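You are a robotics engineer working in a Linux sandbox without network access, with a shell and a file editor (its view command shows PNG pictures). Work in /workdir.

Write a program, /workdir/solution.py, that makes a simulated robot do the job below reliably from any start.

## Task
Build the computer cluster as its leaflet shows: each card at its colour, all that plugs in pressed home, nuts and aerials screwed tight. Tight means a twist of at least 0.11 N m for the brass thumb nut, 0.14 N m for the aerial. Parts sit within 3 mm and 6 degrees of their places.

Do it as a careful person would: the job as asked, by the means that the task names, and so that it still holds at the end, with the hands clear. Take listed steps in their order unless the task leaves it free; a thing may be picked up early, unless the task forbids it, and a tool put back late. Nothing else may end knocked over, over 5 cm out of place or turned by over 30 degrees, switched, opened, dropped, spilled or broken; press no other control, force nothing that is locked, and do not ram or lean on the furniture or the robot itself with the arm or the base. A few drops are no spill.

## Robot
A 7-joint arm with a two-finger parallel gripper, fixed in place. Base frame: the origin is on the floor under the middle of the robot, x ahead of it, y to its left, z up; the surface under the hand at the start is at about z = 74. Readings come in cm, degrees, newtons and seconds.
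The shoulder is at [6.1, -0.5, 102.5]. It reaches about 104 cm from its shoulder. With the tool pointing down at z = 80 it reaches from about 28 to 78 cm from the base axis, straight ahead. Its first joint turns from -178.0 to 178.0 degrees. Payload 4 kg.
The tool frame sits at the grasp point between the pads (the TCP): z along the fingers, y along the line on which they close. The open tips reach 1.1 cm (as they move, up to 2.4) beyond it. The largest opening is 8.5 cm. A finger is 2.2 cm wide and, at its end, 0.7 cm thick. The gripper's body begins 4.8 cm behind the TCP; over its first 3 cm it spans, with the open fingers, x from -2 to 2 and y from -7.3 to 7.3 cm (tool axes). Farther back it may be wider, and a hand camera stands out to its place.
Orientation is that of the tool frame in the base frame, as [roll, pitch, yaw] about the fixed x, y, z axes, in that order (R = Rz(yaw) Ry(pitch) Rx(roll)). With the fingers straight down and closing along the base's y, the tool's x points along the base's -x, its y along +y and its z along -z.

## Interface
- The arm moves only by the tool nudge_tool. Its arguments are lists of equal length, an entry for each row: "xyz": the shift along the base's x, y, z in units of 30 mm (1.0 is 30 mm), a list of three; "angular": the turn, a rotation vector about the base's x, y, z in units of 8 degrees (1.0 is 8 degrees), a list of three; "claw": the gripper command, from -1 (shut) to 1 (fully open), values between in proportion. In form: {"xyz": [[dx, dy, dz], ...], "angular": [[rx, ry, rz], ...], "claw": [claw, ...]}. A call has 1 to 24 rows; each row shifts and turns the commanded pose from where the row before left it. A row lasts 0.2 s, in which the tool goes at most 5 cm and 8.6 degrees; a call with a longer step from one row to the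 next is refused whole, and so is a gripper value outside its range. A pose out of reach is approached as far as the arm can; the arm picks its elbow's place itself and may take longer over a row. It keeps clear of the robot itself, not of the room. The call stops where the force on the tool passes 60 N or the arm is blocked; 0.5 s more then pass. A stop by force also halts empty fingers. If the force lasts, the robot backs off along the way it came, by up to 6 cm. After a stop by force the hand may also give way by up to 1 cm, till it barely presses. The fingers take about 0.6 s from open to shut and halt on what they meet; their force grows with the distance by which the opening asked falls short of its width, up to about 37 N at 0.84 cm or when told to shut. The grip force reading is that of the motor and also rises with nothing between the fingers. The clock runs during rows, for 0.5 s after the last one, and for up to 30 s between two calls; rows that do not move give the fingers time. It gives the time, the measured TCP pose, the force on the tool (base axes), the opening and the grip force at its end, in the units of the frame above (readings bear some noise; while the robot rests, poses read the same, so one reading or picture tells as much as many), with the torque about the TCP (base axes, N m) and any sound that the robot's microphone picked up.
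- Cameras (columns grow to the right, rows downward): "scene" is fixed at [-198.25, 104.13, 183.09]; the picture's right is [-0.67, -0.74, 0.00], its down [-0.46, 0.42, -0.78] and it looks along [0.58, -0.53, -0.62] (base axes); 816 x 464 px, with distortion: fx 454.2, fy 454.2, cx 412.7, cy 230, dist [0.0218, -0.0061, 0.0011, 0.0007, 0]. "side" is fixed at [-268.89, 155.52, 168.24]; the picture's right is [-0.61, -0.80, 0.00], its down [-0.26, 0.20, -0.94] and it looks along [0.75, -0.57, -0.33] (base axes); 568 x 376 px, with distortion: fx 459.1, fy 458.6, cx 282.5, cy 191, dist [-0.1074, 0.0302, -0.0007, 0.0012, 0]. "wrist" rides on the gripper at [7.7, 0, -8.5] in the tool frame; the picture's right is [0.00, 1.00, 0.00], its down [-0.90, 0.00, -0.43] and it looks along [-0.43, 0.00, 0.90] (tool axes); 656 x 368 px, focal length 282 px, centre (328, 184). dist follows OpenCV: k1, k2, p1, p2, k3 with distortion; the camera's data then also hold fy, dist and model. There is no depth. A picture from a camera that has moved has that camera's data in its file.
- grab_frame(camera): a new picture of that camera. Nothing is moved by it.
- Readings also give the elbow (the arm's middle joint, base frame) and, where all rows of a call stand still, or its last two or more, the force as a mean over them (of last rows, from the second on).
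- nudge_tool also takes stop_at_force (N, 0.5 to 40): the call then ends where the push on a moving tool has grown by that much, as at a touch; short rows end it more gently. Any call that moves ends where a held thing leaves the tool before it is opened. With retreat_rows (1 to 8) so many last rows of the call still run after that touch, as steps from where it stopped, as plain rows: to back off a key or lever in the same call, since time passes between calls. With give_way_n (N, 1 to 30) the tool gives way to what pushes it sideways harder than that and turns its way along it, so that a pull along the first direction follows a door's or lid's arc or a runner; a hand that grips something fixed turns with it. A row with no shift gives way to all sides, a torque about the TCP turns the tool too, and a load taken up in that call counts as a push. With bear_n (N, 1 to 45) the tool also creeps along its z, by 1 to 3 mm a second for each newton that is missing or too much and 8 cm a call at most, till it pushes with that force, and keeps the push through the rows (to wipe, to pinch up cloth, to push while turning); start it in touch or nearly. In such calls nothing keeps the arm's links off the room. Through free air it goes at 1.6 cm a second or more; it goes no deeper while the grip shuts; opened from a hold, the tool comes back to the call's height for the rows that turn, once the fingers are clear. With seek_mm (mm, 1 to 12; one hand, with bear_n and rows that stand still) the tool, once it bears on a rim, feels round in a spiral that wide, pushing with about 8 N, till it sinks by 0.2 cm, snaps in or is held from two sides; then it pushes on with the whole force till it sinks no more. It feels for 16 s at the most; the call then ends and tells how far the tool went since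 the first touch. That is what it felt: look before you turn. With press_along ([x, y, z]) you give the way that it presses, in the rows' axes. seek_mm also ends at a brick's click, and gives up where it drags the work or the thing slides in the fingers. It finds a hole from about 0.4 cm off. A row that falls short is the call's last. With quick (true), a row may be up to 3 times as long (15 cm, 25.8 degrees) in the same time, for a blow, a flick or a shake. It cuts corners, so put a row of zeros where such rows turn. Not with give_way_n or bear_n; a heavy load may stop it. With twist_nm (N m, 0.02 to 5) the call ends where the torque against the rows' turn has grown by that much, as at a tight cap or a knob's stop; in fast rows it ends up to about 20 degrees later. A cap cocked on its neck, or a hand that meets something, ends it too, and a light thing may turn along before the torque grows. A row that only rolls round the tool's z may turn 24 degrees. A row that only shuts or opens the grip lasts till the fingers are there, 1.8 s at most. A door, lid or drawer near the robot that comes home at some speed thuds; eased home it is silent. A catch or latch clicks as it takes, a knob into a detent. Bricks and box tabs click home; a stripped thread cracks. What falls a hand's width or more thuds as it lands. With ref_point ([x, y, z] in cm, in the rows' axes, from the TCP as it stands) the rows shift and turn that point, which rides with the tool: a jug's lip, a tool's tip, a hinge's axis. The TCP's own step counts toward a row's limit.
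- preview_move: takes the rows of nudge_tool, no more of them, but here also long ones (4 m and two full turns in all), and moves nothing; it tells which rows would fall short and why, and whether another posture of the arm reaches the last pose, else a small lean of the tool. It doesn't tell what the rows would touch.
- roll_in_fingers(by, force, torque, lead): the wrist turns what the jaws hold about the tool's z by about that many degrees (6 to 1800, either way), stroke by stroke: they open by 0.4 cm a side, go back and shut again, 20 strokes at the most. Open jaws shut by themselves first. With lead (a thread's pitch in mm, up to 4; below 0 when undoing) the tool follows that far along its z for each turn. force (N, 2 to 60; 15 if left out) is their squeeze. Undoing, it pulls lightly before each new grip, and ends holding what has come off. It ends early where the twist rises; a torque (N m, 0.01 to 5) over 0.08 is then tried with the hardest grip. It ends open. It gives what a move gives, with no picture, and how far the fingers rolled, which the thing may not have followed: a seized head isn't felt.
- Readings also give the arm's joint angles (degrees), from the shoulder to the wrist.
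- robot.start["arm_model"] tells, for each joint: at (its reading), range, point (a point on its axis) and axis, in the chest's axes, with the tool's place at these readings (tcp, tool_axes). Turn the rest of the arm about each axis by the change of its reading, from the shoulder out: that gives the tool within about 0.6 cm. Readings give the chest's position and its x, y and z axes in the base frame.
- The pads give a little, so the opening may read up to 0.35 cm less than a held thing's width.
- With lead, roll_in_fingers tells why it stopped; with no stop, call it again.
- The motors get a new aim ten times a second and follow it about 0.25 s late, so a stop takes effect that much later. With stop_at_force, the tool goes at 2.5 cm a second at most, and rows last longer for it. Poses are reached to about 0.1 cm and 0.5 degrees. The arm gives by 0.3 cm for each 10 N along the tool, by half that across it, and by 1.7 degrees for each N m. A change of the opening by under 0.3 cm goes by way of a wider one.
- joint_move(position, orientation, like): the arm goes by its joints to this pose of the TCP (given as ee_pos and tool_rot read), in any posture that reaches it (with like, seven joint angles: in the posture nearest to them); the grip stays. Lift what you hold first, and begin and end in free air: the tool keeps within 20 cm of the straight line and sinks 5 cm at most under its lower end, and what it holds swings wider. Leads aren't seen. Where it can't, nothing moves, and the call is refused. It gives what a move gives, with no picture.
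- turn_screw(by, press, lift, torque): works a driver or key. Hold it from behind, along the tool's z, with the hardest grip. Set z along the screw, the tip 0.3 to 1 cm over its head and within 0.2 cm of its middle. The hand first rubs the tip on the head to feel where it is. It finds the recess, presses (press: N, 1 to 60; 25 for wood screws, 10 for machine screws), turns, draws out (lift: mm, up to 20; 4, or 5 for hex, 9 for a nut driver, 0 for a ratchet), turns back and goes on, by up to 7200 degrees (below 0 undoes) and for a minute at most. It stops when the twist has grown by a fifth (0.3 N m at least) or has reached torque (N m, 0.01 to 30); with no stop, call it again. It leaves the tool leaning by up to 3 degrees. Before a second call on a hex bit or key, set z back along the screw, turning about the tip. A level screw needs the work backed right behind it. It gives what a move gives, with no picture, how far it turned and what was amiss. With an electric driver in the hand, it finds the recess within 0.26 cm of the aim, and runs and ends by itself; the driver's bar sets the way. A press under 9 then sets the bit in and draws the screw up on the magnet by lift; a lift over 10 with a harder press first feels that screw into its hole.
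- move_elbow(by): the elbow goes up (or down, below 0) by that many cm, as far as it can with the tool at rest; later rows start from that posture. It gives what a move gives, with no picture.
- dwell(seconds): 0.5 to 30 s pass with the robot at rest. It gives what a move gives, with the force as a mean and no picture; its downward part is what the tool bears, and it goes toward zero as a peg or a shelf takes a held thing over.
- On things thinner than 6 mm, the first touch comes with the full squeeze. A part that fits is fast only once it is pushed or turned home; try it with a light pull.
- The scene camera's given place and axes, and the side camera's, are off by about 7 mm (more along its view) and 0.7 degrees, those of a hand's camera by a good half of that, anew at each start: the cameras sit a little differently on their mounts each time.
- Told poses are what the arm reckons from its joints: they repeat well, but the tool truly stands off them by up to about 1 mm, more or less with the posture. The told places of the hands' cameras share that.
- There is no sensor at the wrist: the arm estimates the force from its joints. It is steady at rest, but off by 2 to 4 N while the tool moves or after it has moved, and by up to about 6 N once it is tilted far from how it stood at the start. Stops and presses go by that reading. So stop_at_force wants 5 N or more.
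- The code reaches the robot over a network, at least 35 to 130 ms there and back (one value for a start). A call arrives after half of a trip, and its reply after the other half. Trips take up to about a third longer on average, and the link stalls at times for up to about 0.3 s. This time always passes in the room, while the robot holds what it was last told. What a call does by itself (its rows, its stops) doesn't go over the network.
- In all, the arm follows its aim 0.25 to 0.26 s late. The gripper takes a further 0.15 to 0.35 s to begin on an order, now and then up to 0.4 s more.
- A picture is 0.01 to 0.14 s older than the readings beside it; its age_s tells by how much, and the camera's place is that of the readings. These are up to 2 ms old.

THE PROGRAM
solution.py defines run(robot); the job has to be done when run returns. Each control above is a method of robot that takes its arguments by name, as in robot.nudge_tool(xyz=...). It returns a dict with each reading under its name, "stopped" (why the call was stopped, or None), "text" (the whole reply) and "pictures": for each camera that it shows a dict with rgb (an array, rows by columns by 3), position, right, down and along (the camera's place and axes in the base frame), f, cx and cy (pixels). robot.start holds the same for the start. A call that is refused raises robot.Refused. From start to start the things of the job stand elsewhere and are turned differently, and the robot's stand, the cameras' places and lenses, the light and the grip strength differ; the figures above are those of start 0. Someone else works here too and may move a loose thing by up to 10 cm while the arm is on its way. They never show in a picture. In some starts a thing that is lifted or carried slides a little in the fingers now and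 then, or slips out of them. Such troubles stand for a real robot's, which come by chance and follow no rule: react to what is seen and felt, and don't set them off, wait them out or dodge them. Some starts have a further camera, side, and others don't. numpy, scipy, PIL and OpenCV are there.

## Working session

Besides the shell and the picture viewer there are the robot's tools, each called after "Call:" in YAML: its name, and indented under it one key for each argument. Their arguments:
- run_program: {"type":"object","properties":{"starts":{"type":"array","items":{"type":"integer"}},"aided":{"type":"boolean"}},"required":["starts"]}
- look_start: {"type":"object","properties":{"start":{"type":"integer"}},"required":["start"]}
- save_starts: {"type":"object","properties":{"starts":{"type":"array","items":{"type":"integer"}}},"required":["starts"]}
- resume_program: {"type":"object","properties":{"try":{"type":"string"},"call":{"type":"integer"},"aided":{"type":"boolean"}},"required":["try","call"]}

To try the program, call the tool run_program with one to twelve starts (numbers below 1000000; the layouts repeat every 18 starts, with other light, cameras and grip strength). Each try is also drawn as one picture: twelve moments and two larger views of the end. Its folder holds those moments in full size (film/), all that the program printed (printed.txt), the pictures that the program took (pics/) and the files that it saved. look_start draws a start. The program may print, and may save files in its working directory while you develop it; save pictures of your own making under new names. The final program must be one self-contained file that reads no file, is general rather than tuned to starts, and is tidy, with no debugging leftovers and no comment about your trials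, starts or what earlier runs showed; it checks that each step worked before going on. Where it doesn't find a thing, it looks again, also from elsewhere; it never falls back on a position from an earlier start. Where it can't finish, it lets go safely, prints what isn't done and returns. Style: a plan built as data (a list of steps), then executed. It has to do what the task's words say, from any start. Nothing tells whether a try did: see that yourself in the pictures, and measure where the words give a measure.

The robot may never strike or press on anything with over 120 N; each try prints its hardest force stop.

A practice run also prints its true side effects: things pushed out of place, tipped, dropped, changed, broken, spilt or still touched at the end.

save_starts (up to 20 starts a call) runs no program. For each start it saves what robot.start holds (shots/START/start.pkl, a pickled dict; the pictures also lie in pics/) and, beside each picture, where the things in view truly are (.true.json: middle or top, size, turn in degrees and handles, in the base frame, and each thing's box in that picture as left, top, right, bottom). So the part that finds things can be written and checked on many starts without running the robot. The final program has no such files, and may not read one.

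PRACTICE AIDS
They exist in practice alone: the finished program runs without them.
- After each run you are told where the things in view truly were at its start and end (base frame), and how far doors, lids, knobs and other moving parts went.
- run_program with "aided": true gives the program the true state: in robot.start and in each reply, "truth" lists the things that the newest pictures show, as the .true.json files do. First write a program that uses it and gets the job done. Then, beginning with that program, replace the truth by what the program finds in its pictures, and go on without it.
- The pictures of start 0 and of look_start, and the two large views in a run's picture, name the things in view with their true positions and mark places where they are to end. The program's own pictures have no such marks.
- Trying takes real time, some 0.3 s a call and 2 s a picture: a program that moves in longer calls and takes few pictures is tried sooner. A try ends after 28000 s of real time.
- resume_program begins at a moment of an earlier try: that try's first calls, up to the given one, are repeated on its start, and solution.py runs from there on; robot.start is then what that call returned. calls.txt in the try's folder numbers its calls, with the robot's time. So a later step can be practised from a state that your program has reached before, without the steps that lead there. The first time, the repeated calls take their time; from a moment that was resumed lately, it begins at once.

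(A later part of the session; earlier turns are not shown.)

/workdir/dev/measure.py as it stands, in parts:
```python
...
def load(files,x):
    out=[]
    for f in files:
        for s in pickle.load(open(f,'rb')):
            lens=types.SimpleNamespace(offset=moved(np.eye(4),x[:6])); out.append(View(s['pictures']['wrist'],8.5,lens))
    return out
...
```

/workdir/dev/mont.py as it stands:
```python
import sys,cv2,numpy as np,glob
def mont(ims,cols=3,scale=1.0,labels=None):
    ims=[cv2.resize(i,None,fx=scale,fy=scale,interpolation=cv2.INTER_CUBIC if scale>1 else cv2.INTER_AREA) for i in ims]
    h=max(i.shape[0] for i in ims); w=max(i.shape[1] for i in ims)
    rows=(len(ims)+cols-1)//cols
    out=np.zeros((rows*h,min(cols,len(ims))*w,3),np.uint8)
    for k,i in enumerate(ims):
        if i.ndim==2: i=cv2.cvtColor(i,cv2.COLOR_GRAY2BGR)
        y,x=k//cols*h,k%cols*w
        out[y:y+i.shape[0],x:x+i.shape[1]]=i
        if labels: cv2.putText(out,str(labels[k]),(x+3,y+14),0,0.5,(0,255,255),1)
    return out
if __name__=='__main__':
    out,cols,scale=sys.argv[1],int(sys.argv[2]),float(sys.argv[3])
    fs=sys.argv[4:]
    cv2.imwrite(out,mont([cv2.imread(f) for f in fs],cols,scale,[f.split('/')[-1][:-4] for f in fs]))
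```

Call:
run_program:
  starts: [3,4,5,6,7,8,9,10,12,13,14,15]
  aided: true

```text
start 3: the program ran to its end; ended at 81 s after 52 calls; force stops 0; side effects: none; picture: runs/012_start3/film.png
truly, at the start (base frame, cm): cluster chassis middle [41.7, 47.4, 79.6], turned -45.0 degrees; dust filter middle [68.4, 32.7, 77.9], turned -45.0 degrees; cluster fan middle [59.0, 21.1, 77.0], turned 81.0 degrees; locking bar middle [14.7, 48.8, 74.4], turned -33.0 degrees; red computer card middle [29.0, 69.3, 78.6], turned -45.0 degrees; boot stick middle [10.2, 60.5, 76.2], turned -45.0 degrees; yellow computer card middle [23.9, 74.4, 78.6], turned -45.0 degrees; boot stick middle [12.6, 58.1, 76.2], turned -45.0 degrees; green computer card middle [31.6, 66.7, 78.6], turned -45.0 degrees; boot stick middle [15.0, 55.7, 76.2], turned -45.0 degrees; blue computer card middle [26.5, 71.8, 78.6], turned -45.0 degrees; boot stick middle [17.4, 53.3, 76.2], turned -45.0 degrees; storage drive middle [62.8, 38.3, 78.3], turned -45.0 degrees; storage drive middle [65.6, 35.5, 78.3], turned -45.0 degrees; power module middle [44.9, 17.6, 75.7], turned -125.0 degrees; brass thumb nut middle [36.0, 34.3, 74.6], turned 131.0 degrees
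truly, at the end (base frame, cm): cluster chassis middle [41.7, 47.4, 79.6], turned -45.0 degrees; dust filter middle [68.4, 32.7, 77.9], turned -45.0 degrees; cluster fan middle [59.0, 21.1, 77.0], turned 81.0 degrees; locking bar middle [14.7, 48.8, 74.4], turned -33.0 degrees; red computer card middle [29.0, 69.3, 78.6], turned -45.0 degrees; boot stick middle [10.2, 60.5, 76.2], turned -45.0 degrees; yellow computer card middle [23.9, 74.4, 78.6], turned -45.0 degrees; boot stick middle [12.6, 58.1, 76.2], turned -45.0 degrees; green computer card middle [31.6, 66.7, 78.6], turned -45.0 degrees; boot stick middle [15.0, 55.7, 76.2], turned -45.0 degrees; blue computer card middle [26.5, 71.8, 78.6], turned -45.0 degrees; boot stick middle [17.4, 53.3, 76.2], turned -45.0 degrees; storage drive middle [62.8, 38.3, 78.3], turned -45.0 degrees; storage drive middle [65.6, 35.5, 78.3], turned -45.0 degrees; power module middle [44.9, 17.6, 75.7], turned -125.0 degrees; brass thumb nut middle [36.0, 34.3, 74.6], turned 131.0 degrees
unreachable cal
boot stick grip w0.81 [-0.   0.   2.8] t0|lift w0.81 [0.  0.  2.8] t0|up w0.81 [-0.1  0.   2.8] t1|over w0.81 [-0.1  0.1  2.6] t0|back w0.81 [ 0.1 -0.   2.8] t0|down w0.81 [-0.1  0.   2.7] t0
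locking bar grip w1.51 [ 0.  -0.   2.2] t0|lift w1.51 [-0.   0.   2.2] t1|up w1.48 [-0.1  0.   2.2] t1|over w1.48 [0.1 0.1 2.1] t0|back w1.48 [0.  0.  2.3] t0|down w1.48 [-0.  -0.   2.4] t0

start 4: the program ran to its end; ended at 93 s after 71 calls; force stops 0; side effects: none; picture: runs/012_start4/film.png
truly, at the start (base frame, cm): cluster chassis middle [48.8, 33.2, 79.6], turned -45.0 degrees; dust filter middle [75.5, 18.5, 77.9], turned -45.0 degrees; cluster fan middle [57.3, -2.7, 77.0], turned -171.0 degrees; locking bar middle [27.6, 27.9, 74.4], turned 135.0 degrees; red computer card middle [36.1, 55.1, 78.6], turned -45.0 degrees; yellow computer card middle [31.0, 60.2, 78.6], turned -45.0 degrees; green computer card middle [38.6, 52.6, 78.6], turned -45.0 degrees; blue computer card middle [33.5, 57.7, 78.6], turned -45.0 degrees; storage drive middle [69.9, 24.2, 78.3], turned -45.0 degrees; storage drive middle [72.7, 21.4, 78.3], turned -45.0 degrees; power module middle [74.2, -0.4, 75.7], turned -100.0 degrees; radio module middle [50.3, 8.2, 75.3], turned -101.0 degrees; aerial middle [67.9, 11.3, 78.9], turned -45.0 degrees; brass thumb nut middle [46.8, 15.7, 74.6], turned 93.0 degrees; aerial middle [70.7, 8.5, 78.9], turned -45.0 degrees
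truly, at the end (base frame, cm): cluster chassis middle [48.8, 33.2, 79.6], turned -45.0 degrees; dust filter middle [75.5, 18.5, 77.9], turned -45.0 degrees; cluster fan middle [57.3, -2.7, 77.0], turned -171.0 degrees; locking bar middle [27.6, 27.8, 74.4], turned 135.0 degrees; red computer card middle [35.9, 55.3, 78.6], turned -45.0 degrees; yellow computer card middle [31.0, 60.2, 78.6], turned -45.0 degrees; green computer card middle [38.6, 52.6, 78.6], turned -45.0 degrees; blue computer card middle [33.5, 57.7, 78.6], turned -45.0 degrees; boot stick middle [24.5, 39.1, 76.2], turned -45.0 degrees; storage drive middle [69.9, 24.2, 78.3], turned -45.0 degrees; storage drive middle [72.7, 21.4, 78.3], turned -45.0 degrees; power module middle [74.2, -0.4, 75.7], turned -100.0 degrees; radio module middle [50.3, 8.2, 75.3], turned -101.0 degrees; brass thumb nut middle [31.0, 45.7, 74.6], turned -75.0 degrees; brass thumb nut middle [46.8, 15.7, 74.6], turned 93.0 degrees; aerial middle [70.7, 8.5, 78.9], turned -45.0 degrees
boot stick grip w0.81 [-0.1  0.1  2.8] t0|lift w0.81 [-0.1  0.   2.8] t0|up w0.81 [-0.1 -0.   2.8] t0|over w0.81 [-0.1  0.   2.8] t0|back w0.81 [-0.1 -0.   2.8] t0|down w0.81 [-0.   0.   2.8] t0
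green computer card grip w1.64 [-0.  -0.2  5.4] t3|lift w1.64 [-0.  -0.1  5.5] t3|up w1.64 [-0.  -0.1  5.5] t3|over w1.64 [ 0.  -0.1  5.5] t3|back w1.64 [-0.  -0.1  5.4] t3|down w1.64 [ 0.  -0.1  5.5] t3
locking bar grip w1.52 [-0.1 -0.   2.2] t0|lift w1.52 [-0.1  0.   2.2] t1|up w1.49 [-0.1 -0.   2.2] t0|over w1.49 [-0.1 -0.   2.2] t0|back w1.49 [-0.1 -0.   2.2] t1|down w1.49 [-0.1  0.   2.2] t1

start 5: the program ran to its end; ended at 94 s after 68 calls; force stops 0; side effects: none; picture: runs/012_start5/film.png
truly, at the start (base frame, cm): cluster chassis middle [55.9, 33.2, 79.6], turned -45.0 degrees; dust filter middle [82.6, 18.5, 77.9], turned -45.0 degrees; cluster fan middle [86.3, 5.1, 77.0], turned 94.0 degrees; locking bar middle [48.4, 19.2, 74.4], turned -35.0 degrees; red computer card middle [43.2, 55.1, 78.6], turned -45.0 degrees; yellow computer card middle [38.1, 60.2, 78.6], turned -45.0 degrees; green computer card middle [45.7, 52.6, 78.6], turned -45.0 degrees; boot stick middle [29.1, 41.6, 76.2], turned -45.0 degrees; blue computer card middle [40.6, 57.7, 78.6], turned -45.0 degrees; boot stick middle [31.5, 39.2, 76.2], turned -45.0 degrees; storage drive middle [76.9, 24.2, 78.3], turned -45.0 degrees; storage drive middle [79.8, 21.4, 78.3], turned -45.0 degrees; power module middle [71.3, 15.9, 75.7], turned 113.0 degrees; radio module middle [76.5, 33.4, 75.3], turned 52.0 degrees; brass thumb nut middle [36.3, 22.8, 74.6], turned 84.0 degrees; aerial middle [75.0, 11.3, 78.9], turned -45.0 degrees
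truly, at the end (base frame, cm): cluster chassis middle [55.9, 33.2, 79.6], turned -45.0 degrees; dust filter middle [82.6, 18.5, 77.9], turned -45.0 degrees; cluster fan middle [86.3, 5.1, 77.0], turned 94.0 degrees; locking bar middle [48.4, 19.3, 74.4], turned -35.0 degrees; red computer card middle [43.2, 55.1, 78.6], turned -45.0 degrees; boot stick middle [24.3, 46.4, 76.2], turned -45.0 degrees; yellow computer card middle [38.1, 60.2, 78.6], turned -45.0 degrees; boot stick middle [26.7, 44.0, 76.2], turned -45.0 degrees; green computer card middle [45.7, 52.6, 78.6], turned -45.0 degrees; boot stick middle [29.1, 41.6, 76.2], turned -45.0 degrees; blue computer card middle [40.6, 57.7, 78.6], turned -45.0 degrees; boot stick middle [31.5, 39.2, 76.2], turned -45.0 degrees; storage drive middle [76.9, 24.2, 78.3], turned -45.0 degrees; storage drive middle [79.8, 21.4, 78.3], turned -45.0 degrees; power module middle [71.3, 15.9, 75.7], turned 113.0 degrees; radio module middle [76.5, 33.4, 75.3], turned 52.0 degrees
unreachable cal
boot stick grip w0.80 [ 0.  -0.1  2.8] t0|lift w0.80 [0.1 0.  2.8] t0|up w0.80 [ 0.  -0.1  2.8] t0|over w0.80 [0.1 0.1 2.8] t0|back w0.80 [ 0.1 -0.1  2.8] t0|down w0.80 [-0.  -0.   2.8] t0
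green computer card grip w1.65 [ 0.  -0.1  5.4] t2|lift w1.65 [ 0.  -0.1  5.4] t3|up w1.65 [-0.  -0.1  5.5] t3|over w1.65 [-0.  -0.2  5.4] t3|back w1.65 [ 0.  -0.2  5.4] t3|down w1.65 [ 0.1 -0.1  5.5] t2
locking bar grip w1.47 [ 0.  -0.   2.2] t0|lift w1.47 [ 0.  -0.   2.2] t0|up w1.47 [ 0.  -0.   2.2] t0|over w1.47 [0.  0.  2.2] t0|back w1.47 [0.  0.  2.2] t0|down w1.47 [-0.  -0.   2.2] t0

start 6: the program ran to its end; ended at 120 s after 86 calls; force stops 0; side effects: none; picture: runs/012_start6/film.png
truly, at the start (base frame, cm): cluster chassis middle [43.4, 33.7, 79.6], turned -25.0 degrees; dust filter middle [68.4, 18.5, 77.9], turned -45.0 degrees; cluster fan middle [60.5, -7.1, 77.0], turned 45.0 degrees; locking bar middle [32.9, 20.5, 74.4], turned -41.0 degrees; red computer card middle [29.0, 55.1, 78.6], turned -45.0 degrees; boot stick middle [10.2, 46.4, 76.2], turned -45.0 degrees; yellow computer card middle [23.9, 60.2, 78.6], turned -45.0 degrees; boot stick middle [12.6, 44.0, 76.2], turned -45.0 degrees; green computer card middle [31.6, 52.6, 78.6], turned -45.0 degrees; boot stick middle [15.0, 41.6, 76.2], turned -45.0 degrees; blue computer card middle [26.5, 57.7, 78.6], turned -45.0 degrees; boot stick middle [17.4, 39.2, 76.2], turned -45.0 degrees; storage drive middle [62.8, 24.2, 78.3], turned -45.0 degrees; storage drive middle [65.6, 21.4, 78.3], turned -45.0 degrees; power module middle [64.4, -1.1, 75.7], turned -94.0 degrees; radio module middle [48.4, -1.2, 75.3], turned 154.0 degrees
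truly, at the end (base frame, cm): cluster chassis middle [43.4, 33.7, 79.6], turned -25.0 degrees; dust filter middle [68.4, 18.5, 77.9], turned -45.0 degrees; cluster fan middle [60.5, -7.1, 77.0], turned 45.0 degrees; locking bar middle [33.0, 20.6, 74.4], turned -41.0 degrees; red computer card middle [29.0, 55.1, 78.6], turned -45.0 degrees; boot stick middle [10.2, 46.4, 76.2], turned -45.0 degrees; yellow computer card middle [23.9, 60.2, 78.6], turned -45.0 degrees; boot stick middle [12.6, 44.0, 76.2], turned -45.0 degrees; green computer card middle [31.6, 52.6, 78.6], turned -45.0 degrees; boot stick middle [15.0, 41.6, 76.2], turned -45.0 degrees; blue computer card middle [26.5, 57.7, 78.6], turned -45.0 degrees; boot stick middle [17.4, 39.2, 76.2], turned -45.0 degrees; storage drive middle [62.8, 24.2, 78.3], turned -45.0 degrees; storage drive middle [65.6, 21.4, 78.3], turned -45.0 degrees; power module middle [64.4, -1.1, 75.7], turned -94.0 degrees; radio module middle [48.4, -1.2, 75.3], turned 154.0 degrees
boot stick grip w0.81 [ 0.  -0.   2.8] t1|lift w0.81 [-0.  -0.1  2.7] t0|up w0.81 [-0.1 -0.1  2.7] t0|over w0.81 [ 0.  -0.   2.8] t0|back w0.81 [-0.  -0.1  2.7] t0|down w0.81 [-0.  -0.1  2.7] t0
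green computer card grip w1.64 [-0.1 -0.2  5.5] t2|lift w1.64 [-0.1 -0.1  5.5] t2|up w1.64 [-0.1 -0.2  5.4] t2|over w1.64 [-0.1 -0.2  5.5] t2|back w1.64 [-0.1 -0.1  5.5] t2|down w1.61 [-0.1 -0.2  5.5] t2
storage drive grip w0.81 [ 0.  -0.   3.8] t0|lift w0.81 [ 0.  -0.   3.8] t1|up w0.81 [-0.  -0.   3.9] t0|over w0.81 [-0.  -0.1  3.8] t0|back w0.81 [-0.   0.   3.8] t0|down w0.81 [-0.  -0.   3.8] t0
locking bar grip w1.48 [ 0.  -0.   2.2] t0|lift w1.48 [ 0.1 -0.1  2.2] t1|up w1.48 [ 0.1 -0.1  2.2] t1|over w1.48 [ 0.1 -0.1  2.2] t1|back w1.48 [ 0.1 -0.1  2.2] t0|down w1.48 [ 0.1 -0.1  2.2] t0

start 7: the program ran to its end; ended at 25 s after 32 calls; force stops 0; side effects: none; picture: runs/012_start7/film.png
truly, at the start (base frame, cm): cluster chassis middle [45.3, 43.8, 79.6], turned -45.0 degrees; dust filter middle [72.0, 29.1, 77.9], turned -45.0 degrees; cluster fan middle [51.9, 59.3, 77.0], turned 37.0 degrees; locking bar middle [25.4, 35.3, 74.4], turned 132.0 degrees; red computer card middle [32.5, 65.7, 78.6], turned -45.0 degrees; yellow computer card middle [27.5, 70.8, 78.6], turned -45.0 degrees; green computer card middle [35.1, 63.2, 78.6], turned -45.0 degrees; blue computer card middle [30.0, 68.3, 78.6], turned -45.0 degrees; storage drive middle [66.3, 34.8, 78.3], turned -45.0 degrees; storage drive middle [69.2, 32.0, 78.3], turned -45.0 degrees; power module middle [58.0, 25.4, 75.7], turned 84.0 degrees; radio module middle [47.0, 24.2, 75.3], turned 135.0 degrees; brass thumb nut middle [35.1, 33.7, 74.6], turned 4.0 degrees; aerial middle [64.3, 21.9, 78.9], turned -45.0 degrees; brass thumb nut middle [40.4, 25.5, 74.6], turned 131.0 degrees; aerial middle [67.2, 19.1, 78.9], turned -45.0 degrees
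truly, at the end (base frame, cm): cluster chassis middle [45.3, 43.8, 79.6], turned -45.0 degrees; dust filter middle [72.0, 29.1, 77.9], turned -45.0 degrees; cluster fan middle [51.9, 59.3, 77.0], turned 37.0 degrees; locking bar middle [25.4, 35.3, 74.4], turned 132.0 degrees; red computer card middle [32.5, 65.7, 78.6], turned -45.0 degrees; yellow computer card middle [27.5, 70.8, 78.6], turned -45.0 degrees; green computer card middle [35.1, 63.2, 78.6], turned -45.0 degrees; blue computer card middle [30.0, 68.3, 78.6], turned -45.0 degrees; storage drive middle [66.3, 34.8, 78.3], turned -45.0 degrees; storage drive middle [69.2, 32.0, 78.3], turned -45.0 degrees; power module middle [58.0, 25.4, 75.7], turned 84.0 degrees; radio module middle [47.0, 24.2, 75.3], turned 135.0 degrees; brass thumb nut middle [35.1, 33.7, 74.6], turned 4.0 degrees; aerial middle [64.3, 21.9, 78.9], turned -45.0 degrees; brass thumb nut middle [40.4, 25.5, 74.6], turned 131.0 degrees; aerial middle [67.2, 19.1, 78.9], turned -45.0 degrees
short survey (np.float64(11.047698537567113), np.float64(18.01222686050036)) [175.2, -17.3, 89.2, 96.4, 17.6, 83.5, 124.1]
short survey (np.float64(30.21971871952998), np.float64(57.75928668597127)) [175.4, -15.9, 91.2, 96.2, 16.2, 83.0, 126.0]
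short survey (np.float64(32.873366751724404), np.float64(81.39432272319951)) [174.9, -16.1, 91.2, 96.1, 16.1, 82.4, 125.6]
short cal (np.float64(20.47379568048484), np.float64(69.70979390214372)) [175.3, -60.1, 98.1, 64.7, 55.7, 88.5, 65.5]
short cal (np.float64(12.40184121874702), np.float64(19.33720379295195)) [175.2, -64.0, 91.0, 64.7, 61.6, 92.5, 63.2]
short cal (np.float64(17.201893437820214), np.float64(69.34735529629745)) [175.3, -65.3, 87.1, 68.3, 65.3, 93.2, 51.1]
short cal (np.float64(9.364266759600632), np.float64(143.27295986040963)) [175.4, -63.9, 91.2, 67.7, 59.9, 90.2, 34.6]
unreachable cal
setback locking bar the hand fell short of its pose

start 8: the program ran to its end; ended at 125 s after 89 calls; force stops 0; side effects: none; picture: runs/012_start8/film.png
truly, at the start (base frame, cm): cluster chassis middle [38.2, 36.8, 79.6], turned -45.0 degrees; dust filter middle [64.9, 22.1, 77.9], turned -45.0 degrees; cluster fan middle [50.0, 19.5, 77.0], turned -151.0 degrees; locking bar middle [30.6, 24.3, 74.4], turned -48.0 degrees; red computer card middle [25.5, 58.7, 78.6], turned -45.0 degrees; boot stick middle [6.6, 49.9, 76.2], turned -45.0 degrees; yellow computer card middle [20.4, 63.8, 78.6], turned -45.0 degrees; boot stick middle [9.1, 47.5, 76.2], turned -45.0 degrees; green computer card middle [28.0, 56.1, 78.6], turned -45.0 degrees; boot stick middle [11.5, 45.1, 76.2], turned -45.0 degrees; blue computer card middle [22.9, 61.2, 78.6], turned -45.0 degrees; boot stick middle [13.9, 42.7, 76.2], turned -45.0 degrees; storage drive middle [59.3, 27.7, 78.3], turned -45.0 degrees; storage drive middle [62.1, 24.9, 78.3], turned -45.0 degrees; power module middle [39.9, 8.9, 75.7], turned 99.0 degrees; radio module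 middle [52.0, -2.7, 75.3], turned -50.0 degrees
truly, at the end (base frame, cm): cluster chassis middle [38.2, 36.8, 79.6], turned -45.0 degrees; dust filter middle [64.9, 22.1, 77.9], turned -45.0 degrees; cluster fan middle [50.0, 19.5, 77.0], turned -151.0 degrees; locking bar middle [30.7, 24.3, 74.4], turned -48.0 degrees; red computer card middle [25.5, 58.7, 78.6], turned -45.0 degrees; boot stick middle [6.6, 49.9, 76.2], turned -45.0 degrees; yellow computer card middle [20.4, 63.8, 78.6], turned -45.0 degrees; boot stick middle [9.1, 47.5, 76.2], turned -45.0 degrees; green computer card middle [28.0, 56.1, 78.6], turned -45.0 degrees; boot stick middle [11.5, 45.1, 76.2], turned -45.0 degrees; blue computer card middle [22.9, 61.2, 78.6], turned -45.0 degrees; boot stick middle [13.9, 42.7, 76.2], turned -45.0 degrees; storage drive middle [59.3, 27.7, 78.3], turned -45.0 degrees; storage drive middle [62.1, 24.9, 78.3], turned -45.0 degrees; power module middle [39.9, 8.9, 75.7], turned 99.0 degrees; radio module middle [52.0, -2.7, 75.3], turned -50.0 degrees
boot stick grip w0.80 [-0.  -0.   2.8] t0|lift w0.80 [-0.1 -0.   2.8] t0|up w0.80 [-0.1 -0.   2.8] t0|over w0.80 [-0.   0.   2.8] t0|back w0.80 [-0.  -0.   2.8] t0|down w0.80 [-0.  -0.   2.8] t0
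green computer card grip w1.65 [-0.1 -0.1  5.3] t3|lift w1.65 [-0.  -0.1  5.3] t3|up w1.65 [-0.1 -0.1  5.4] t3|over w1.65 [-0.  -0.   5.3] t3|back w1.65 [-0.  -0.1  5.4] t3|down w1.65 [-0.  -0.1  5.4] t3
storage drive grip w0.80 [ 0.1 -0.   3.8] t0|lift w0.80 [0.1 0.  3.8] t1|up w0.80 [0.1 0.  3.7] t1|over w0.80 [ 0.1 -0.   3.8] t0|back w0.80 [0.1 0.1 3.8] t1|down w0.80 [0.1 0.1 3.8] t0
locking bar grip w1.47 [ 0.  -0.1  2.1] t0|lift w1.47 [ 0.1 -0.1  2.2] t1|up w1.47 [ 0.1 -0.1  2.1] t1|over w1.47 [0.1 0.1 2. ] t1|back w1.47 [ 0.1 -0.1  2.1] t0|down w1.47 [ 0.1 -0.   2.1] t0

start 9: the program ran to its end; ended at 114 s after 86 calls; force stops 0; side effects: none; picture: runs/012_start9/film.png
truly, at the start (base frame, cm): cluster chassis middle [34.6, 40.3, 79.6], turned -45.0 degrees; dust filter middle [61.4, 25.6, 77.9], turned -45.0 degrees; cluster fan middle [73.5, 34.3, 77.0], turned -22.0 degrees; locking bar middle [25.0, 25.7, 74.4], turned 133.0 degrees; red computer card middle [21.9, 62.2, 78.6], turned -45.0 degrees; boot stick middle [3.1, 53.5, 76.2], turned -45.0 degrees; yellow computer card middle [16.8, 67.3, 78.6], turned -45.0 degrees; boot stick middle [5.5, 51.1, 76.2], turned -45.0 degrees; green computer card middle [24.5, 59.7, 78.6], turned -45.0 degrees; boot stick middle [7.9, 48.6, 76.2], turned -45.0 degrees; blue computer card middle [19.4, 64.8, 78.6], turned -45.0 degrees; boot stick middle [10.3, 46.2, 76.2], turned -45.0 degrees; storage drive middle [55.7, 31.3, 78.3], turned -45.0 degrees; storage drive middle [58.5, 28.4, 78.3], turned -45.0 degrees; power module middle [45.3, 21.9, 75.7], turned 161.0 degrees; radio module middle [51.0, 14.8, 75.3], turned 69.0 degrees
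truly, at the end (base frame, cm): cluster chassis middle [34.6, 40.3, 79.6], turned -45.0 degrees; dust filter middle [61.4, 25.6, 77.9], turned -45.0 degrees; cluster fan middle [73.5, 34.3, 77.0], turned -22.0 degrees; locking bar middle [25.1, 25.7, 74.4], turned 133.0 degrees; red computer card middle [21.9, 62.2, 78.6], turned -45.0 degrees; boot stick middle [3.1, 53.5, 76.2], turned -45.0 degrees; yellow computer card middle [16.8, 67.3, 78.6], turned -45.0 degrees; boot stick middle [5.5, 51.1, 76.2], turned -45.0 degrees; green computer card middle [24.5, 59.6, 78.6], turned -45.0 degrees; boot stick middle [7.9, 48.6, 76.2], turned -45.0 degrees; blue computer card middle [19.4, 64.8, 78.6], turned -45.0 degrees; boot stick middle [10.4, 46.3, 76.2], turned -45.0 degrees; storage drive middle [55.7, 31.3, 78.3], turned -45.0 degrees; storage drive middle [58.5, 28.4, 78.3], turned -45.0 degrees; power module middle [45.3, 21.9, 75.7], turned 161.0 degrees; radio module middle [51.0, 14.8, 75.3], turned 69.0 degrees
boot stick grip w0.81 [ 0.1 -0.1  2.7] t0|lift w0.81 [ 0.  -0.   2.7] t0|up w0.81 [-0.  -0.   2.7] t0|over w0.81 [0.  0.1 2.7] t0|back w0.81 [ 0.  -0.   2.7] t0|down w0.81 [-0.  -0.   2.7] t0
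green computer card grip w1.65 [-0.1 -0.1  5.3] t3|lift w1.65 [-0.1 -0.1  5.3] t3|up w1.65 [-0.1 -0.1  5.4] t3|over w1.65 [-0.  -0.2  5.4] t3|back w1.65 [-0.  -0.1  5.3] t3|down w1.65 [-0.1 -0.1  5.4] t3
storage drive grip w0.81 [-0.1  0.   3.8] t0|lift w0.81 [0.  0.  3.8] t0|up w0.81 [-0.   0.1  3.9] t0|over w0.81 [-0.  -0.1  3.8] t0|back w0.81 [0.1 0.  3.8] t0|down w0.81 [0.  0.  3.8] t0
locking bar grip w1.49 [-0.   0.1  2.2] t0|lift w1.49 [-0.   0.   2.2] t0|up w1.49 [-0.1  0.1  2.2] t0|over w1.49 [-0.  -0.   2.2] t0|back w1.49 [-0.   0.1  2.2] t0|down w1.49 [-0.1  0.   2.2] t0

start 10: the program ran to its end; ended at 74 s after 52 calls; force stops 0; side effects: none; picture: runs/012_start10/film.png
truly, at the start (base frame, cm): cluster chassis middle [42.0, 51.5, 79.6], turned -46.0 degrees; dust filter middle [68.4, 32.7, 77.9], turned -45.0 degrees; cluster fan middle [74.3, 21.8, 77.0], turned 125.0 degrees; locking bar middle [10.0, 51.9, 74.4], turned 113.0 degrees; red computer card middle [29.0, 69.3, 78.6], turned -45.0 degrees; yellow computer card middle [23.9, 74.4, 78.6], turned -45.0 degrees; green computer card middle [31.6, 66.7, 78.6], turned -45.0 degrees; boot stick middle [15.0, 55.7, 76.2], turned -45.0 degrees; blue computer card middle [26.5, 71.8, 78.6], turned -45.0 degrees; boot stick middle [17.4, 53.3, 76.2], turned -45.0 degrees; storage drive middle [62.8, 38.3, 78.3], turned -45.0 degrees; storage drive middle [65.6, 35.5, 78.3], turned -45.0 degrees; power module middle [43.1, 29.7, 75.7], turned -100.0 degrees; radio module middle [60.8, 8.7, 75.3], turned 81.0 degrees; brass thumb nut middle [22.6, 43.2, 74.6], turned -53.0 degrees; aerial middle [60.8, 25.5, 78.9], turned -45.0 degrees
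truly, at the end (base frame, cm): cluster chassis middle [42.0, 51.5, 79.6], turned -46.0 degrees; dust filter middle [68.4, 32.7, 77.9], turned -45.0 degrees; cluster fan middle [74.3, 21.8, 77.0], turned 125.0 degrees; locking bar middle [10.0, 51.8, 74.4], turned 113.0 degrees; red computer card middle [29.0, 69.3, 78.6], turned -45.0 degrees; boot stick middle [10.2, 60.5, 76.2], turned -45.0 degrees; yellow computer card middle [23.9, 74.4, 78.6], turned -45.0 degrees; boot stick middle [12.6, 58.1, 76.2], turned -45.0 degrees; green computer card middle [31.6, 66.7, 78.6], turned -45.0 degrees; boot stick middle [15.0, 55.7, 76.2], turned -45.0 degrees; blue computer card middle [26.5, 71.8, 78.6], turned -45.0 degrees; boot stick middle [17.4, 53.3, 76.2], turned -45.0 degrees; storage drive middle [62.8, 38.3, 78.3], turned -45.0 degrees; storage drive middle [65.6, 35.5, 78.3], turned -45.0 degrees; power module middle [43.1, 29.7, 75.7], turned -100.0 degrees; radio module middle [60.8, 8.7, 75.3], turned 81.0 degrees
unreachable cal
boot stick grip w0.80 [ 0.  -0.   2.8] t1|lift w0.80 [0.1 0.  2.8] t1|up w0.80 [0.  0.1 2.7] t1|over w0.80 [-0.  -0.   2.8] t1|back w0.80 [0.  0.  2.7] t1|down w0.80 [0.  0.1 2.8] t1
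locking bar grip w1.48 [0.  0.  2.1] t0|lift w1.48 [ 0.  -0.   2.2] t0|up w1.48 [0.  0.1 2.1] t0|over w1.48 [0.1 0.1 2.1] t0|back w1.48 [ 0.1 -0.   2.2] t0|down w1.48 [0.1 0.  2.1] t0

start 12: the program ran to its end; ended at 120 s after 86 calls; force stops 0; side effects: none; picture: runs/012_start12/film.png
truly, at the start (base frame, cm): cluster chassis middle [41.7, 33.2, 79.6], turned -45.0 degrees; dust filter middle [68.4, 18.5, 77.9], turned -45.0 degrees; cluster fan middle [32.0, 22.9, 77.0], turned 141.0 degrees; locking bar middle [39.9, 9.0, 74.4], turned 137.0 degrees; red computer card middle [29.0, 55.1, 78.6], turned -45.0 degrees; boot stick middle [10.2, 46.4, 76.2], turned -45.0 degrees; yellow computer card middle [23.9, 60.2, 78.6], turned -45.0 degrees; boot stick middle [12.6, 44.0, 76.2], turned -45.0 degrees; green computer card middle [31.6, 52.6, 78.6], turned -45.0 degrees; boot stick middle [15.0, 41.6, 76.2], turned -45.0 degrees; blue computer card middle [26.5, 57.7, 78.6], turned -45.0 degrees; boot stick middle [17.4, 39.2, 76.2], turned -45.0 degrees; storage drive middle [62.8, 24.2, 78.3], turned -45.0 degrees; storage drive middle [65.6, 21.4, 78.3], turned -45.0 degrees; power module middle [57.6, 36.7, 75.7], turned 176.0 degrees; radio module middle [62.8, 1.7, 75.3], turned 121.0 degrees
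truly, at the end (base frame, cm): cluster chassis middle [41.7, 33.2, 79.6], turned -45.0 degrees; dust filter middle [68.4, 18.5, 77.9], turned -45.0 degrees; cluster fan middle [32.0, 22.9, 77.0], turned 141.0 degrees; locking bar middle [40.0, 9.1, 74.4], turned 137.0 degrees; red computer card middle [29.0, 55.1, 78.6], turned -45.0 degrees; boot stick middle [10.2, 46.4, 76.2], turned -45.0 degrees; yellow computer card middle [23.9, 60.2, 78.6], turned -45.0 degrees; boot stick middle [12.6, 44.0, 76.2], turned -45.0 degrees; green computer card middle [31.5, 52.6, 78.6], turned -45.0 degrees; boot stick middle [15.0, 41.6, 76.2], turned -45.0 degrees; blue computer card middle [26.5, 57.7, 78.6], turned -45.0 degrees; boot stick middle [17.4, 39.2, 76.2], turned -45.0 degrees; storage drive middle [62.8, 24.2, 78.3], turned -45.0 degrees; storage drive middle [65.6, 21.3, 78.3], turned -45.0 degrees; power module middle [57.6, 36.7, 75.7], turned 176.0 degrees; radio module middle [62.8, 1.7, 75.3], turned 121.0 degrees
boot stick grip w0.81 [ 0.  -0.   2.8] t2|lift w0.81 [-0.  -0.1  2.7] t1|up w0.81 [-0.  -0.   2.8] t1|over w0.81 [-0.  -0.1  2.8] t1|back w0.81 [ 0.1 -0.1  2.8] t1|down w0.81 [-0.  -0.   2.7] t0
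green computer card grip w1.61 [-0.1 -0.2  5.4] t2|lift w1.61 [ 0.  -0.2  5.4] t2|up w1.61 [-0.1 -0.2  5.3] t2|over w1.61 [-0.1 -0.2  5.4] t2|back w1.61 [-0.  -0.1  5.4] t2|down w1.61 [-0.  -0.1  5.3] t2
storage drive grip w0.81 [-0.  -0.   3.8] t1|lift w0.81 [-0.  -0.1  3.8] t0|up w0.81 [-0.  -0.1  3.8] t0|over w0.81 [-0.1 -0.1  3.8] t0|back w0.81 [-0.  -0.2  3.8] t0|down w0.81 [-0.  -0.1  3.8] t0
locking bar grip w1.48 [0.  0.  2.2] t0|lift w1.48 [ 0.  -0.   2.1] t0|up w1.48 [-0.  -0.   2.1] t1|over w1.48 [ 0.  -0.1  2.2] t1|back w1.48 [-0.  -0.   2.1] t0|down w1.48 [ 0.  -0.   2.2] t0

start 13: the program ran to its end; ended at 68 s after 48 calls; force stops 0; side effects: none; picture: runs/012_start13/film.png
truly, at the start (base frame, cm): cluster chassis middle [48.8, 40.3, 79.6], turned -45.0 degrees; dust filter middle [75.5, 25.6, 77.9], turned -45.0 degrees; cluster fan middle [54.3, 53.3, 77.0], turned 23.0 degrees; locking bar middle [37.5, 29.0, 74.4], turned -45.0 degrees; red computer card middle [36.1, 62.2, 78.6], turned -45.0 degrees; boot stick middle [17.3, 53.5, 76.2], turned -45.0 degrees; yellow computer card middle [31.0, 67.3, 78.6], turned -45.0 degrees; boot stick middle [19.7, 51.1, 76.2], turned -45.0 degrees; green computer card middle [38.6, 59.7, 78.6], turned -45.0 degrees; boot stick middle [22.1, 48.6, 76.2], turned -45.0 degrees; blue computer card middle [33.5, 64.8, 78.6], turned -45.0 degrees; boot stick middle [24.5, 46.2, 76.2], turned -45.0 degrees; storage drive middle [69.9, 31.3, 78.3], turned -45.0 degrees; storage drive middle [72.7, 28.4, 78.3], turned -45.0 degrees; power module middle [69.2, 8.2, 75.7], turned -102.0 degrees; radio module middle [40.6, 30.1, 75.3], turned -45.0 degrees
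truly, at the end (base frame, cm): cluster chassis middle [48.8, 40.3, 79.6], turned -45.0 degrees; dust filter middle [75.5, 25.6, 77.9], turned -45.0 degrees; cluster fan middle [54.3, 53.3, 77.0], turned 23.0 degrees; locking bar middle [37.9, 29.4, 74.4], turned -44.0 degrees; red computer card middle [36.1, 62.2, 78.6], turned -45.0 degrees; boot stick middle [17.3, 53.5, 76.2], turned -45.0 degrees; yellow computer card middle [31.0, 67.3, 78.6], turned -45.0 degrees; boot stick middle [19.7, 51.1, 76.2], turned -45.0 degrees; green computer card middle [38.6, 59.7, 78.6], turned -45.0 degrees; boot stick middle [22.1, 48.6, 76.2], turned -45.0 degrees; blue computer card middle [33.5, 64.8, 78.6], turned -45.0 degrees; boot stick middle [24.5, 46.2, 76.2], turned -45.0 degrees; storage drive middle [69.9, 31.3, 78.3], turned -45.0 degrees; storage drive middle [72.7, 28.4, 78.3], turned -45.0 degrees; power module middle [69.2, 8.2, 75.7], turned -102.0 degrees; radio module middle [41.6, 31.0, 75.2], turned -46.0 degrees
unreachable cal
boot stick grip w0.79 [-0.  -0.   2.7] t1|lift w0.79 [-0.  -0.1  2.6] t1|up w0.79 [-0.1 -0.   2.6] t1|over w0.79 [ 0.  -0.1  2.6] t0|back w0.79 [-0.  -0.   2.7] t0|down w0.79 [ 0.  -0.   2.6] t0
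locking bar grip w0.00 [-0.  -0.7  2.8] t0|STOP stopped in row 3: the held thing left the tool; the commanded pose is now the measured one w0.00 [-0.  -0.7  3.1] t0

start 14: the program ran to its end; ended at 114 s after 86 calls; force stops 0; side effects: none; picture: runs/012_start14/film.png
truly, at the start (base frame, cm): cluster chassis middle [41.7, 33.2, 79.6], turned -45.0 degrees; dust filter middle [68.4, 18.5, 77.9], turned -45.0 degrees; cluster fan middle [60.7, 3.3, 77.0], turned -152.0 degrees; locking bar middle [30.2, 20.0, 74.4], turned -41.0 degrees; red computer card middle [29.0, 55.1, 78.6], turned -45.0 degrees; boot stick middle [10.2, 46.4, 76.2], turned -45.0 degrees; yellow computer card middle [23.9, 60.2, 78.6], turned -45.0 degrees; boot stick middle [12.6, 44.0, 76.2], turned -45.0 degrees; green computer card middle [31.6, 52.6, 78.6], turned -45.0 degrees; boot stick middle [15.0, 41.6, 76.2], turned -45.0 degrees; blue computer card middle [26.5, 57.7, 78.6], turned -45.0 degrees; boot stick middle [17.4, 39.2, 76.2], turned -45.0 degrees; storage drive middle [62.8, 24.2, 78.3], turned -45.0 degrees; storage drive middle [65.6, 21.4, 78.3], turned -45.0 degrees; power module middle [74.6, 5.1, 75.7], turned 128.0 degrees; radio module middle [61.1, 34.7, 75.3], turned 166.0 degrees
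truly, at the end (base frame, cm): cluster chassis middle [41.7, 33.2, 79.6], turned -45.0 degrees; dust filter middle [68.4, 18.5, 77.9], turned -45.0 degrees; cluster fan middle [60.7, 3.3, 77.0], turned -152.0 degrees; locking bar middle [30.2, 19.9, 74.4], turned -41.0 degrees; red computer card middle [29.0, 55.1, 78.6], turned -45.0 degrees; boot stick middle [10.2, 46.4, 76.2], turned -45.0 degrees; yellow computer card middle [23.9, 60.2, 78.6], turned -45.0 degrees; boot stick middle [12.6, 44.0, 76.2], turned -45.0 degrees; green computer card middle [31.5, 52.6, 78.6], turned -45.0 degrees; boot stick middle [15.0, 41.6, 76.2], turned -45.0 degrees; blue computer card middle [26.5, 57.7, 78.6], turned -45.0 degrees; boot stick middle [17.4, 39.2, 76.2], turned -45.0 degrees; storage drive middle [62.8, 24.2, 78.3], turned -45.0 degrees; storage drive middle [65.6, 21.4, 78.3], turned -45.0 degrees; power module middle [74.6, 5.1, 75.7], turned 128.0 degrees; radio module middle [61.1, 34.7, 75.3], turned 166.0 degrees
boot stick grip w0.80 [ 0.1 -0.   2.7] t0|lift w0.80 [ 0.  -0.   2.7] t0|up w0.80 [0.1 0.  2.7] t1|over w0.80 [0.  0.  2.7] t0|back w0.80 [0.1 0.  2.8] t0|down w0.80 [0.  0.  2.7] t0
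green computer card grip w1.63 [-0.  -0.1  5.4] t3|lift w1.63 [-0.1 -0.2  5.5] t3|up w1.63 [-0.1 -0.1  5.5] t3|over w1.63 [-0.1 -0.   5.4] t3|back w1.63 [-0.1 -0.1  5.5] t3|down w1.63 [-0.1 -0.1  5.5] t3
storage drive grip w0.80 [ 0.  -0.   3.8] t0|lift w0.80 [-0.1  0.   3.8] t0|up w0.80 [-0.   0.   3.8] t0|over w0.80 [ 0.  -0.   3.9] t0|back w0.80 [-0.  -0.   3.8] t0|down w0.80 [-0.  -0.   3.9] t0
locking bar grip w1.48 [ 0.1 -0.   2.2] t0|lift w1.48 [ 0.  -0.   2.1] t1|up w1.48 [ 0.1 -0.   2.1] t0|over w1.48 [0.1 0.  2.1] t0|back w1.48 [ 0.  -0.   2.1] t1|down w1.48 [ 0.1 -0.1  2.2] t1

start 15: the program ran to its end; ended at 98 s after 70 calls; force stops 0; side effects: none; picture: runs/012_start15/film.png
truly, at the start (base frame, cm): cluster chassis middle [45.3, 36.8, 79.6], turned -45.0 degrees; dust filter middle [72.0, 22.1, 77.9], turned -45.0 degrees; cluster fan middle [77.9, 6.0, 77.0], turned -47.0 degrees; locking bar middle [34.9, 18.8, 74.4], turned -52.0 degrees; red computer card middle [32.5, 58.7, 78.6], turned -45.0 degrees; boot stick middle [13.7, 49.9, 76.2], turned -45.0 degrees; yellow computer card middle [27.5, 63.8, 78.6], turned -45.0 degrees; boot stick middle [16.1, 47.5, 76.2], turned -45.0 degrees; green computer card middle [35.1, 56.1, 78.6], turned -45.0 degrees; boot stick middle [18.5, 45.1, 76.2], turned -45.0 degrees; blue computer card middle [30.0, 61.2, 78.6], turned -45.0 degrees; boot stick middle [20.9, 42.7, 76.2], turned -45.0 degrees; storage drive middle [66.3, 27.7, 78.3], turned -45.0 degrees; storage drive middle [69.2, 24.9, 78.3], turned -45.0 degrees; power module middle [62.4, -3.2, 75.7], turned -142.0 degrees; radio module middle [47.4, 4.8, 75.3], turned 11.0 degrees
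truly, at the end (base frame, cm): cluster chassis middle [45.3, 36.8, 79.6], turned -45.0 degrees; dust filter middle [72.0, 22.1, 77.9], turned -45.0 degrees; cluster fan middle [77.9, 6.0, 77.0], turned -47.0 degrees; locking bar middle [35.0, 18.8, 74.4], turned -52.0 degrees; red computer card middle [32.5, 58.7, 78.6], turned -45.0 degrees; boot stick middle [13.7, 49.9, 76.2], turned -45.0 degrees; yellow computer card middle [27.5, 63.8, 78.6], turned -45.0 degrees; boot stick middle [16.1, 47.5, 76.2], turned -45.0 degrees; green computer card middle [35.1, 56.2, 78.6], turned -45.0 degrees; boot stick middle [18.5, 45.1, 76.2], turned -45.0 degrees; blue computer card middle [30.0, 61.2, 78.6], turned -45.0 degrees; boot stick middle [20.9, 42.7, 76.2], turned -45.0 degrees; storage drive middle [66.3, 27.7, 78.3], turned -45.0 degrees; storage drive middle [69.2, 24.9, 78.3], turned -45.0 degrees; power module middle [62.4, -3.2, 75.7], turned -142.0 degrees; radio module middle [47.4, 4.8, 75.3], turned 11.0 degrees
boot stick grip w0.79 [-0.  -0.   2.8] t0|lift w0.79 [-0.  -0.   2.8] t0|up w0.79 [0.  0.  2.8] t0|over w0.79 [0.  0.  2.8] t0|back w0.79 [0.  0.  2.8] t0|down w0.79 [ 0.  -0.   2.8] t0
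green computer card grip w1.65 [ 0.  -0.1  5.4] t3|lift w1.65 [ 0.  -0.1  5.4] t3|up w1.65 [ 0.  -0.1  5.4] t3|over w1.65 [ 0.  -0.   5.4] t3|back w1.65 [ 0.  -0.2  5.4] t2|down w1.65 [ 0.  -0.1  5.4] t3
locking bar grip w1.52 [0.1 0.  2.2] t0|lift w1.52 [ 0.  -0.   2.2] t1|up w1.52 [ 0.1 -0.1  2.2] t0|over w1.49 [ 0.1 -0.   2.2] t0|back w1.49 [ 0.1 -0.1  2.2] t1|down w1.49 [ 0.1 -0.1  2.1] t0
```

```bash
cd /workdir
mkdir -p data && for d in runs/011_start* runs/012_start*; do n=${d##*start}; ln -sf ../$d/shots.pkl data/s$n.pkl; done; rm -f v/a.png; python - <<'E'
import pickle,sys,cv2,numpy as np
sys.path.insert(0,'dev')
from mont import mont
ims=[];lab=[]
for n,idx in((2,(0,1,2,3,4,5)),(13,(1,)),(10,(1,))):
    S=pickle.load(open('data/s%d.pkl'%n,'rb'))
    for i in idx: ims.append(S[i]['pictures']['wrist']['rgb'][::-1,::-1,::-1]); lab.append('%d/%d'%(n,i))
cv2.imwrite('v/a.png',mont(ims,2,1,lab))
E
```

```text
(no output)
```

View /workdir/v/a.png

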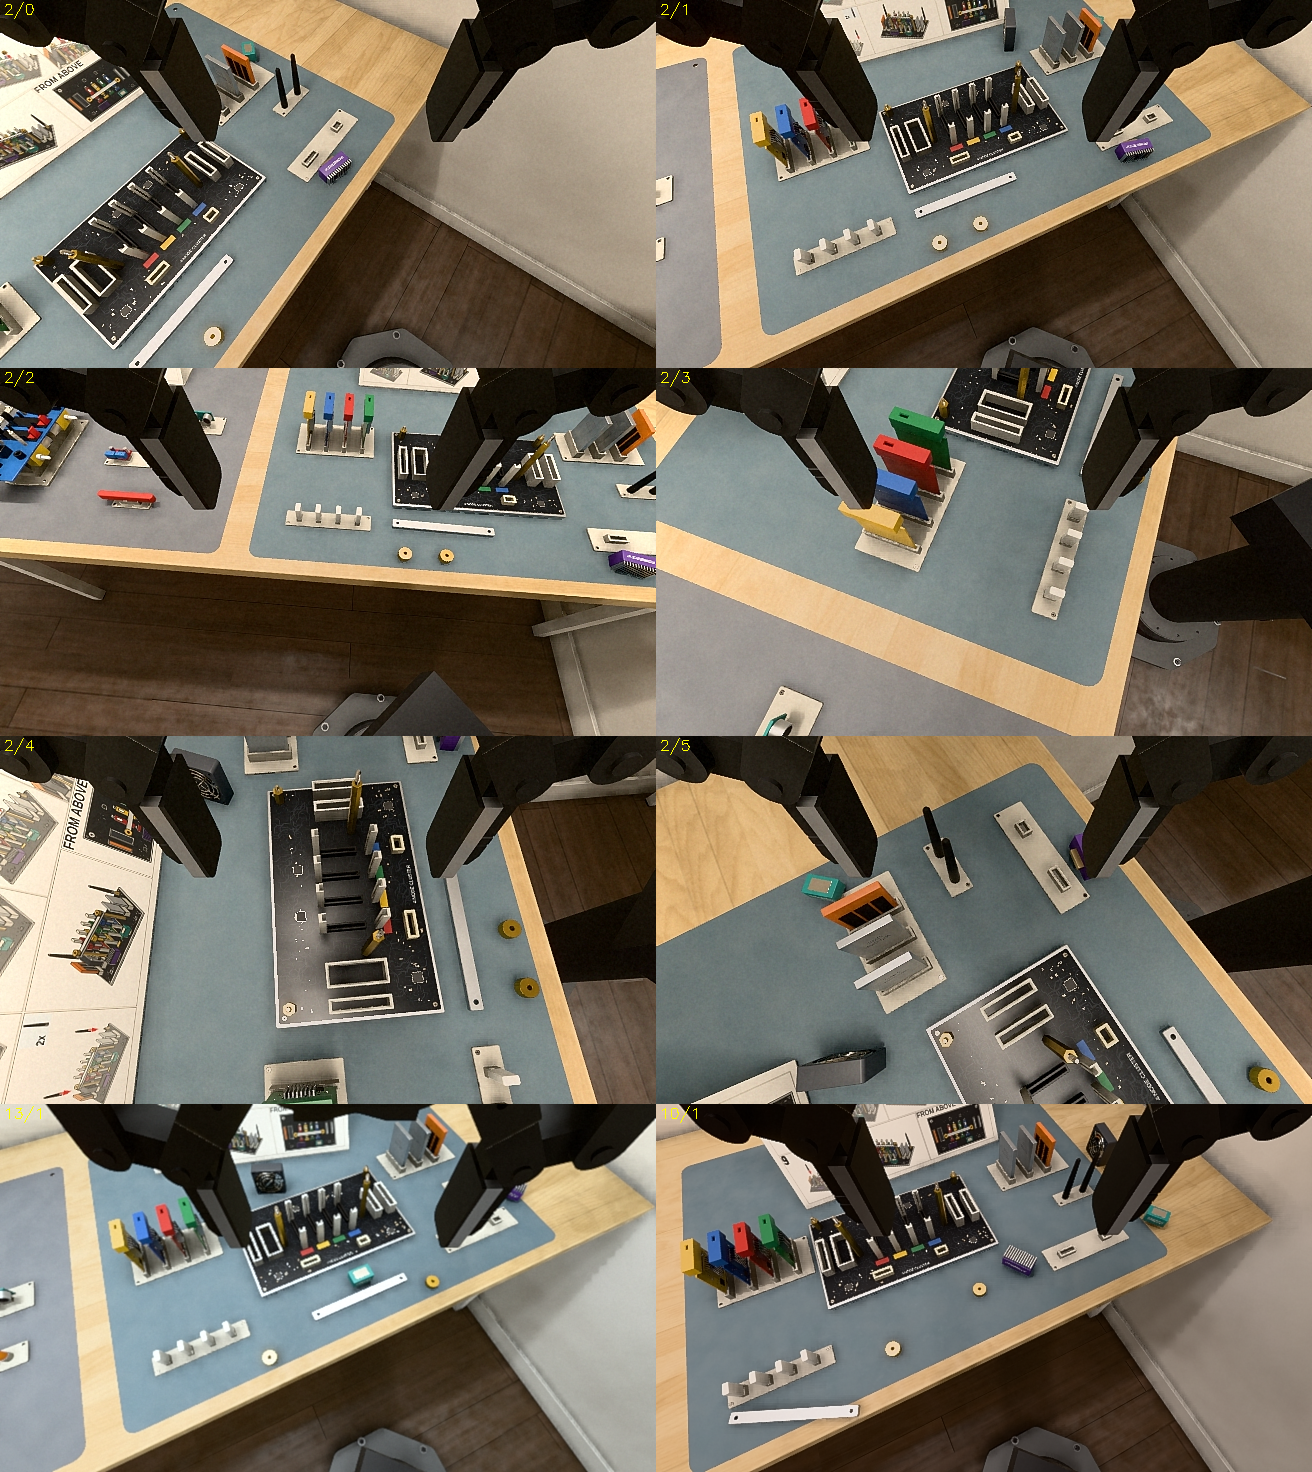

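```bash
cd /workdir && rm -f v/a.png; ls runs/012_start4/film | head -20; python - <<'E'
import pickle,sys,cv2,numpy as np
sys.path.insert(0,'dev')
from mont import mont
S=pickle.load(open('runs/005_start11/shots.pkl','rb'))
print(len(S),[(i,s.get('tag')) for i,s in enumerate(S)])
cv2.imwrite('v/a.png',mont([s['pictures']['wrist']['rgb'][::-1,::-1,::-1] for s in S],7,0.28,list(range(len(S)))))
E
```

```text
00_0s.png
01_8s.png
02_22s.png
03_29s.png
04_40s.png
05_45s.png
06_57s.png
07_63s.png
08_74s.png
09_79s.png
10_93s.png
11_93s.png
35 [(0, 'card'), (1, 'card'), (2, ''), (3, ''), (4, ''), (5, 'drive'), (6, 'drive'), (7, ''), (8, ''), (9, ''), (10, 'filter'), (11, 'filter'), (12, ''), (13, ''), (14, ''), (15, 'stick'), (16, 'stick'), (17, ''), (18, ''), (19, ''), (20, 'aerial'), (21, 'aerial'), (22, ''), (23, ''), (24, ''), (25, 'power'), (26, 'power'), (27, ''), (28, ''), (29, ''), (30, 'radio'), (31, 'radio'), (32, ''), (33, ''), (34, '')]
```

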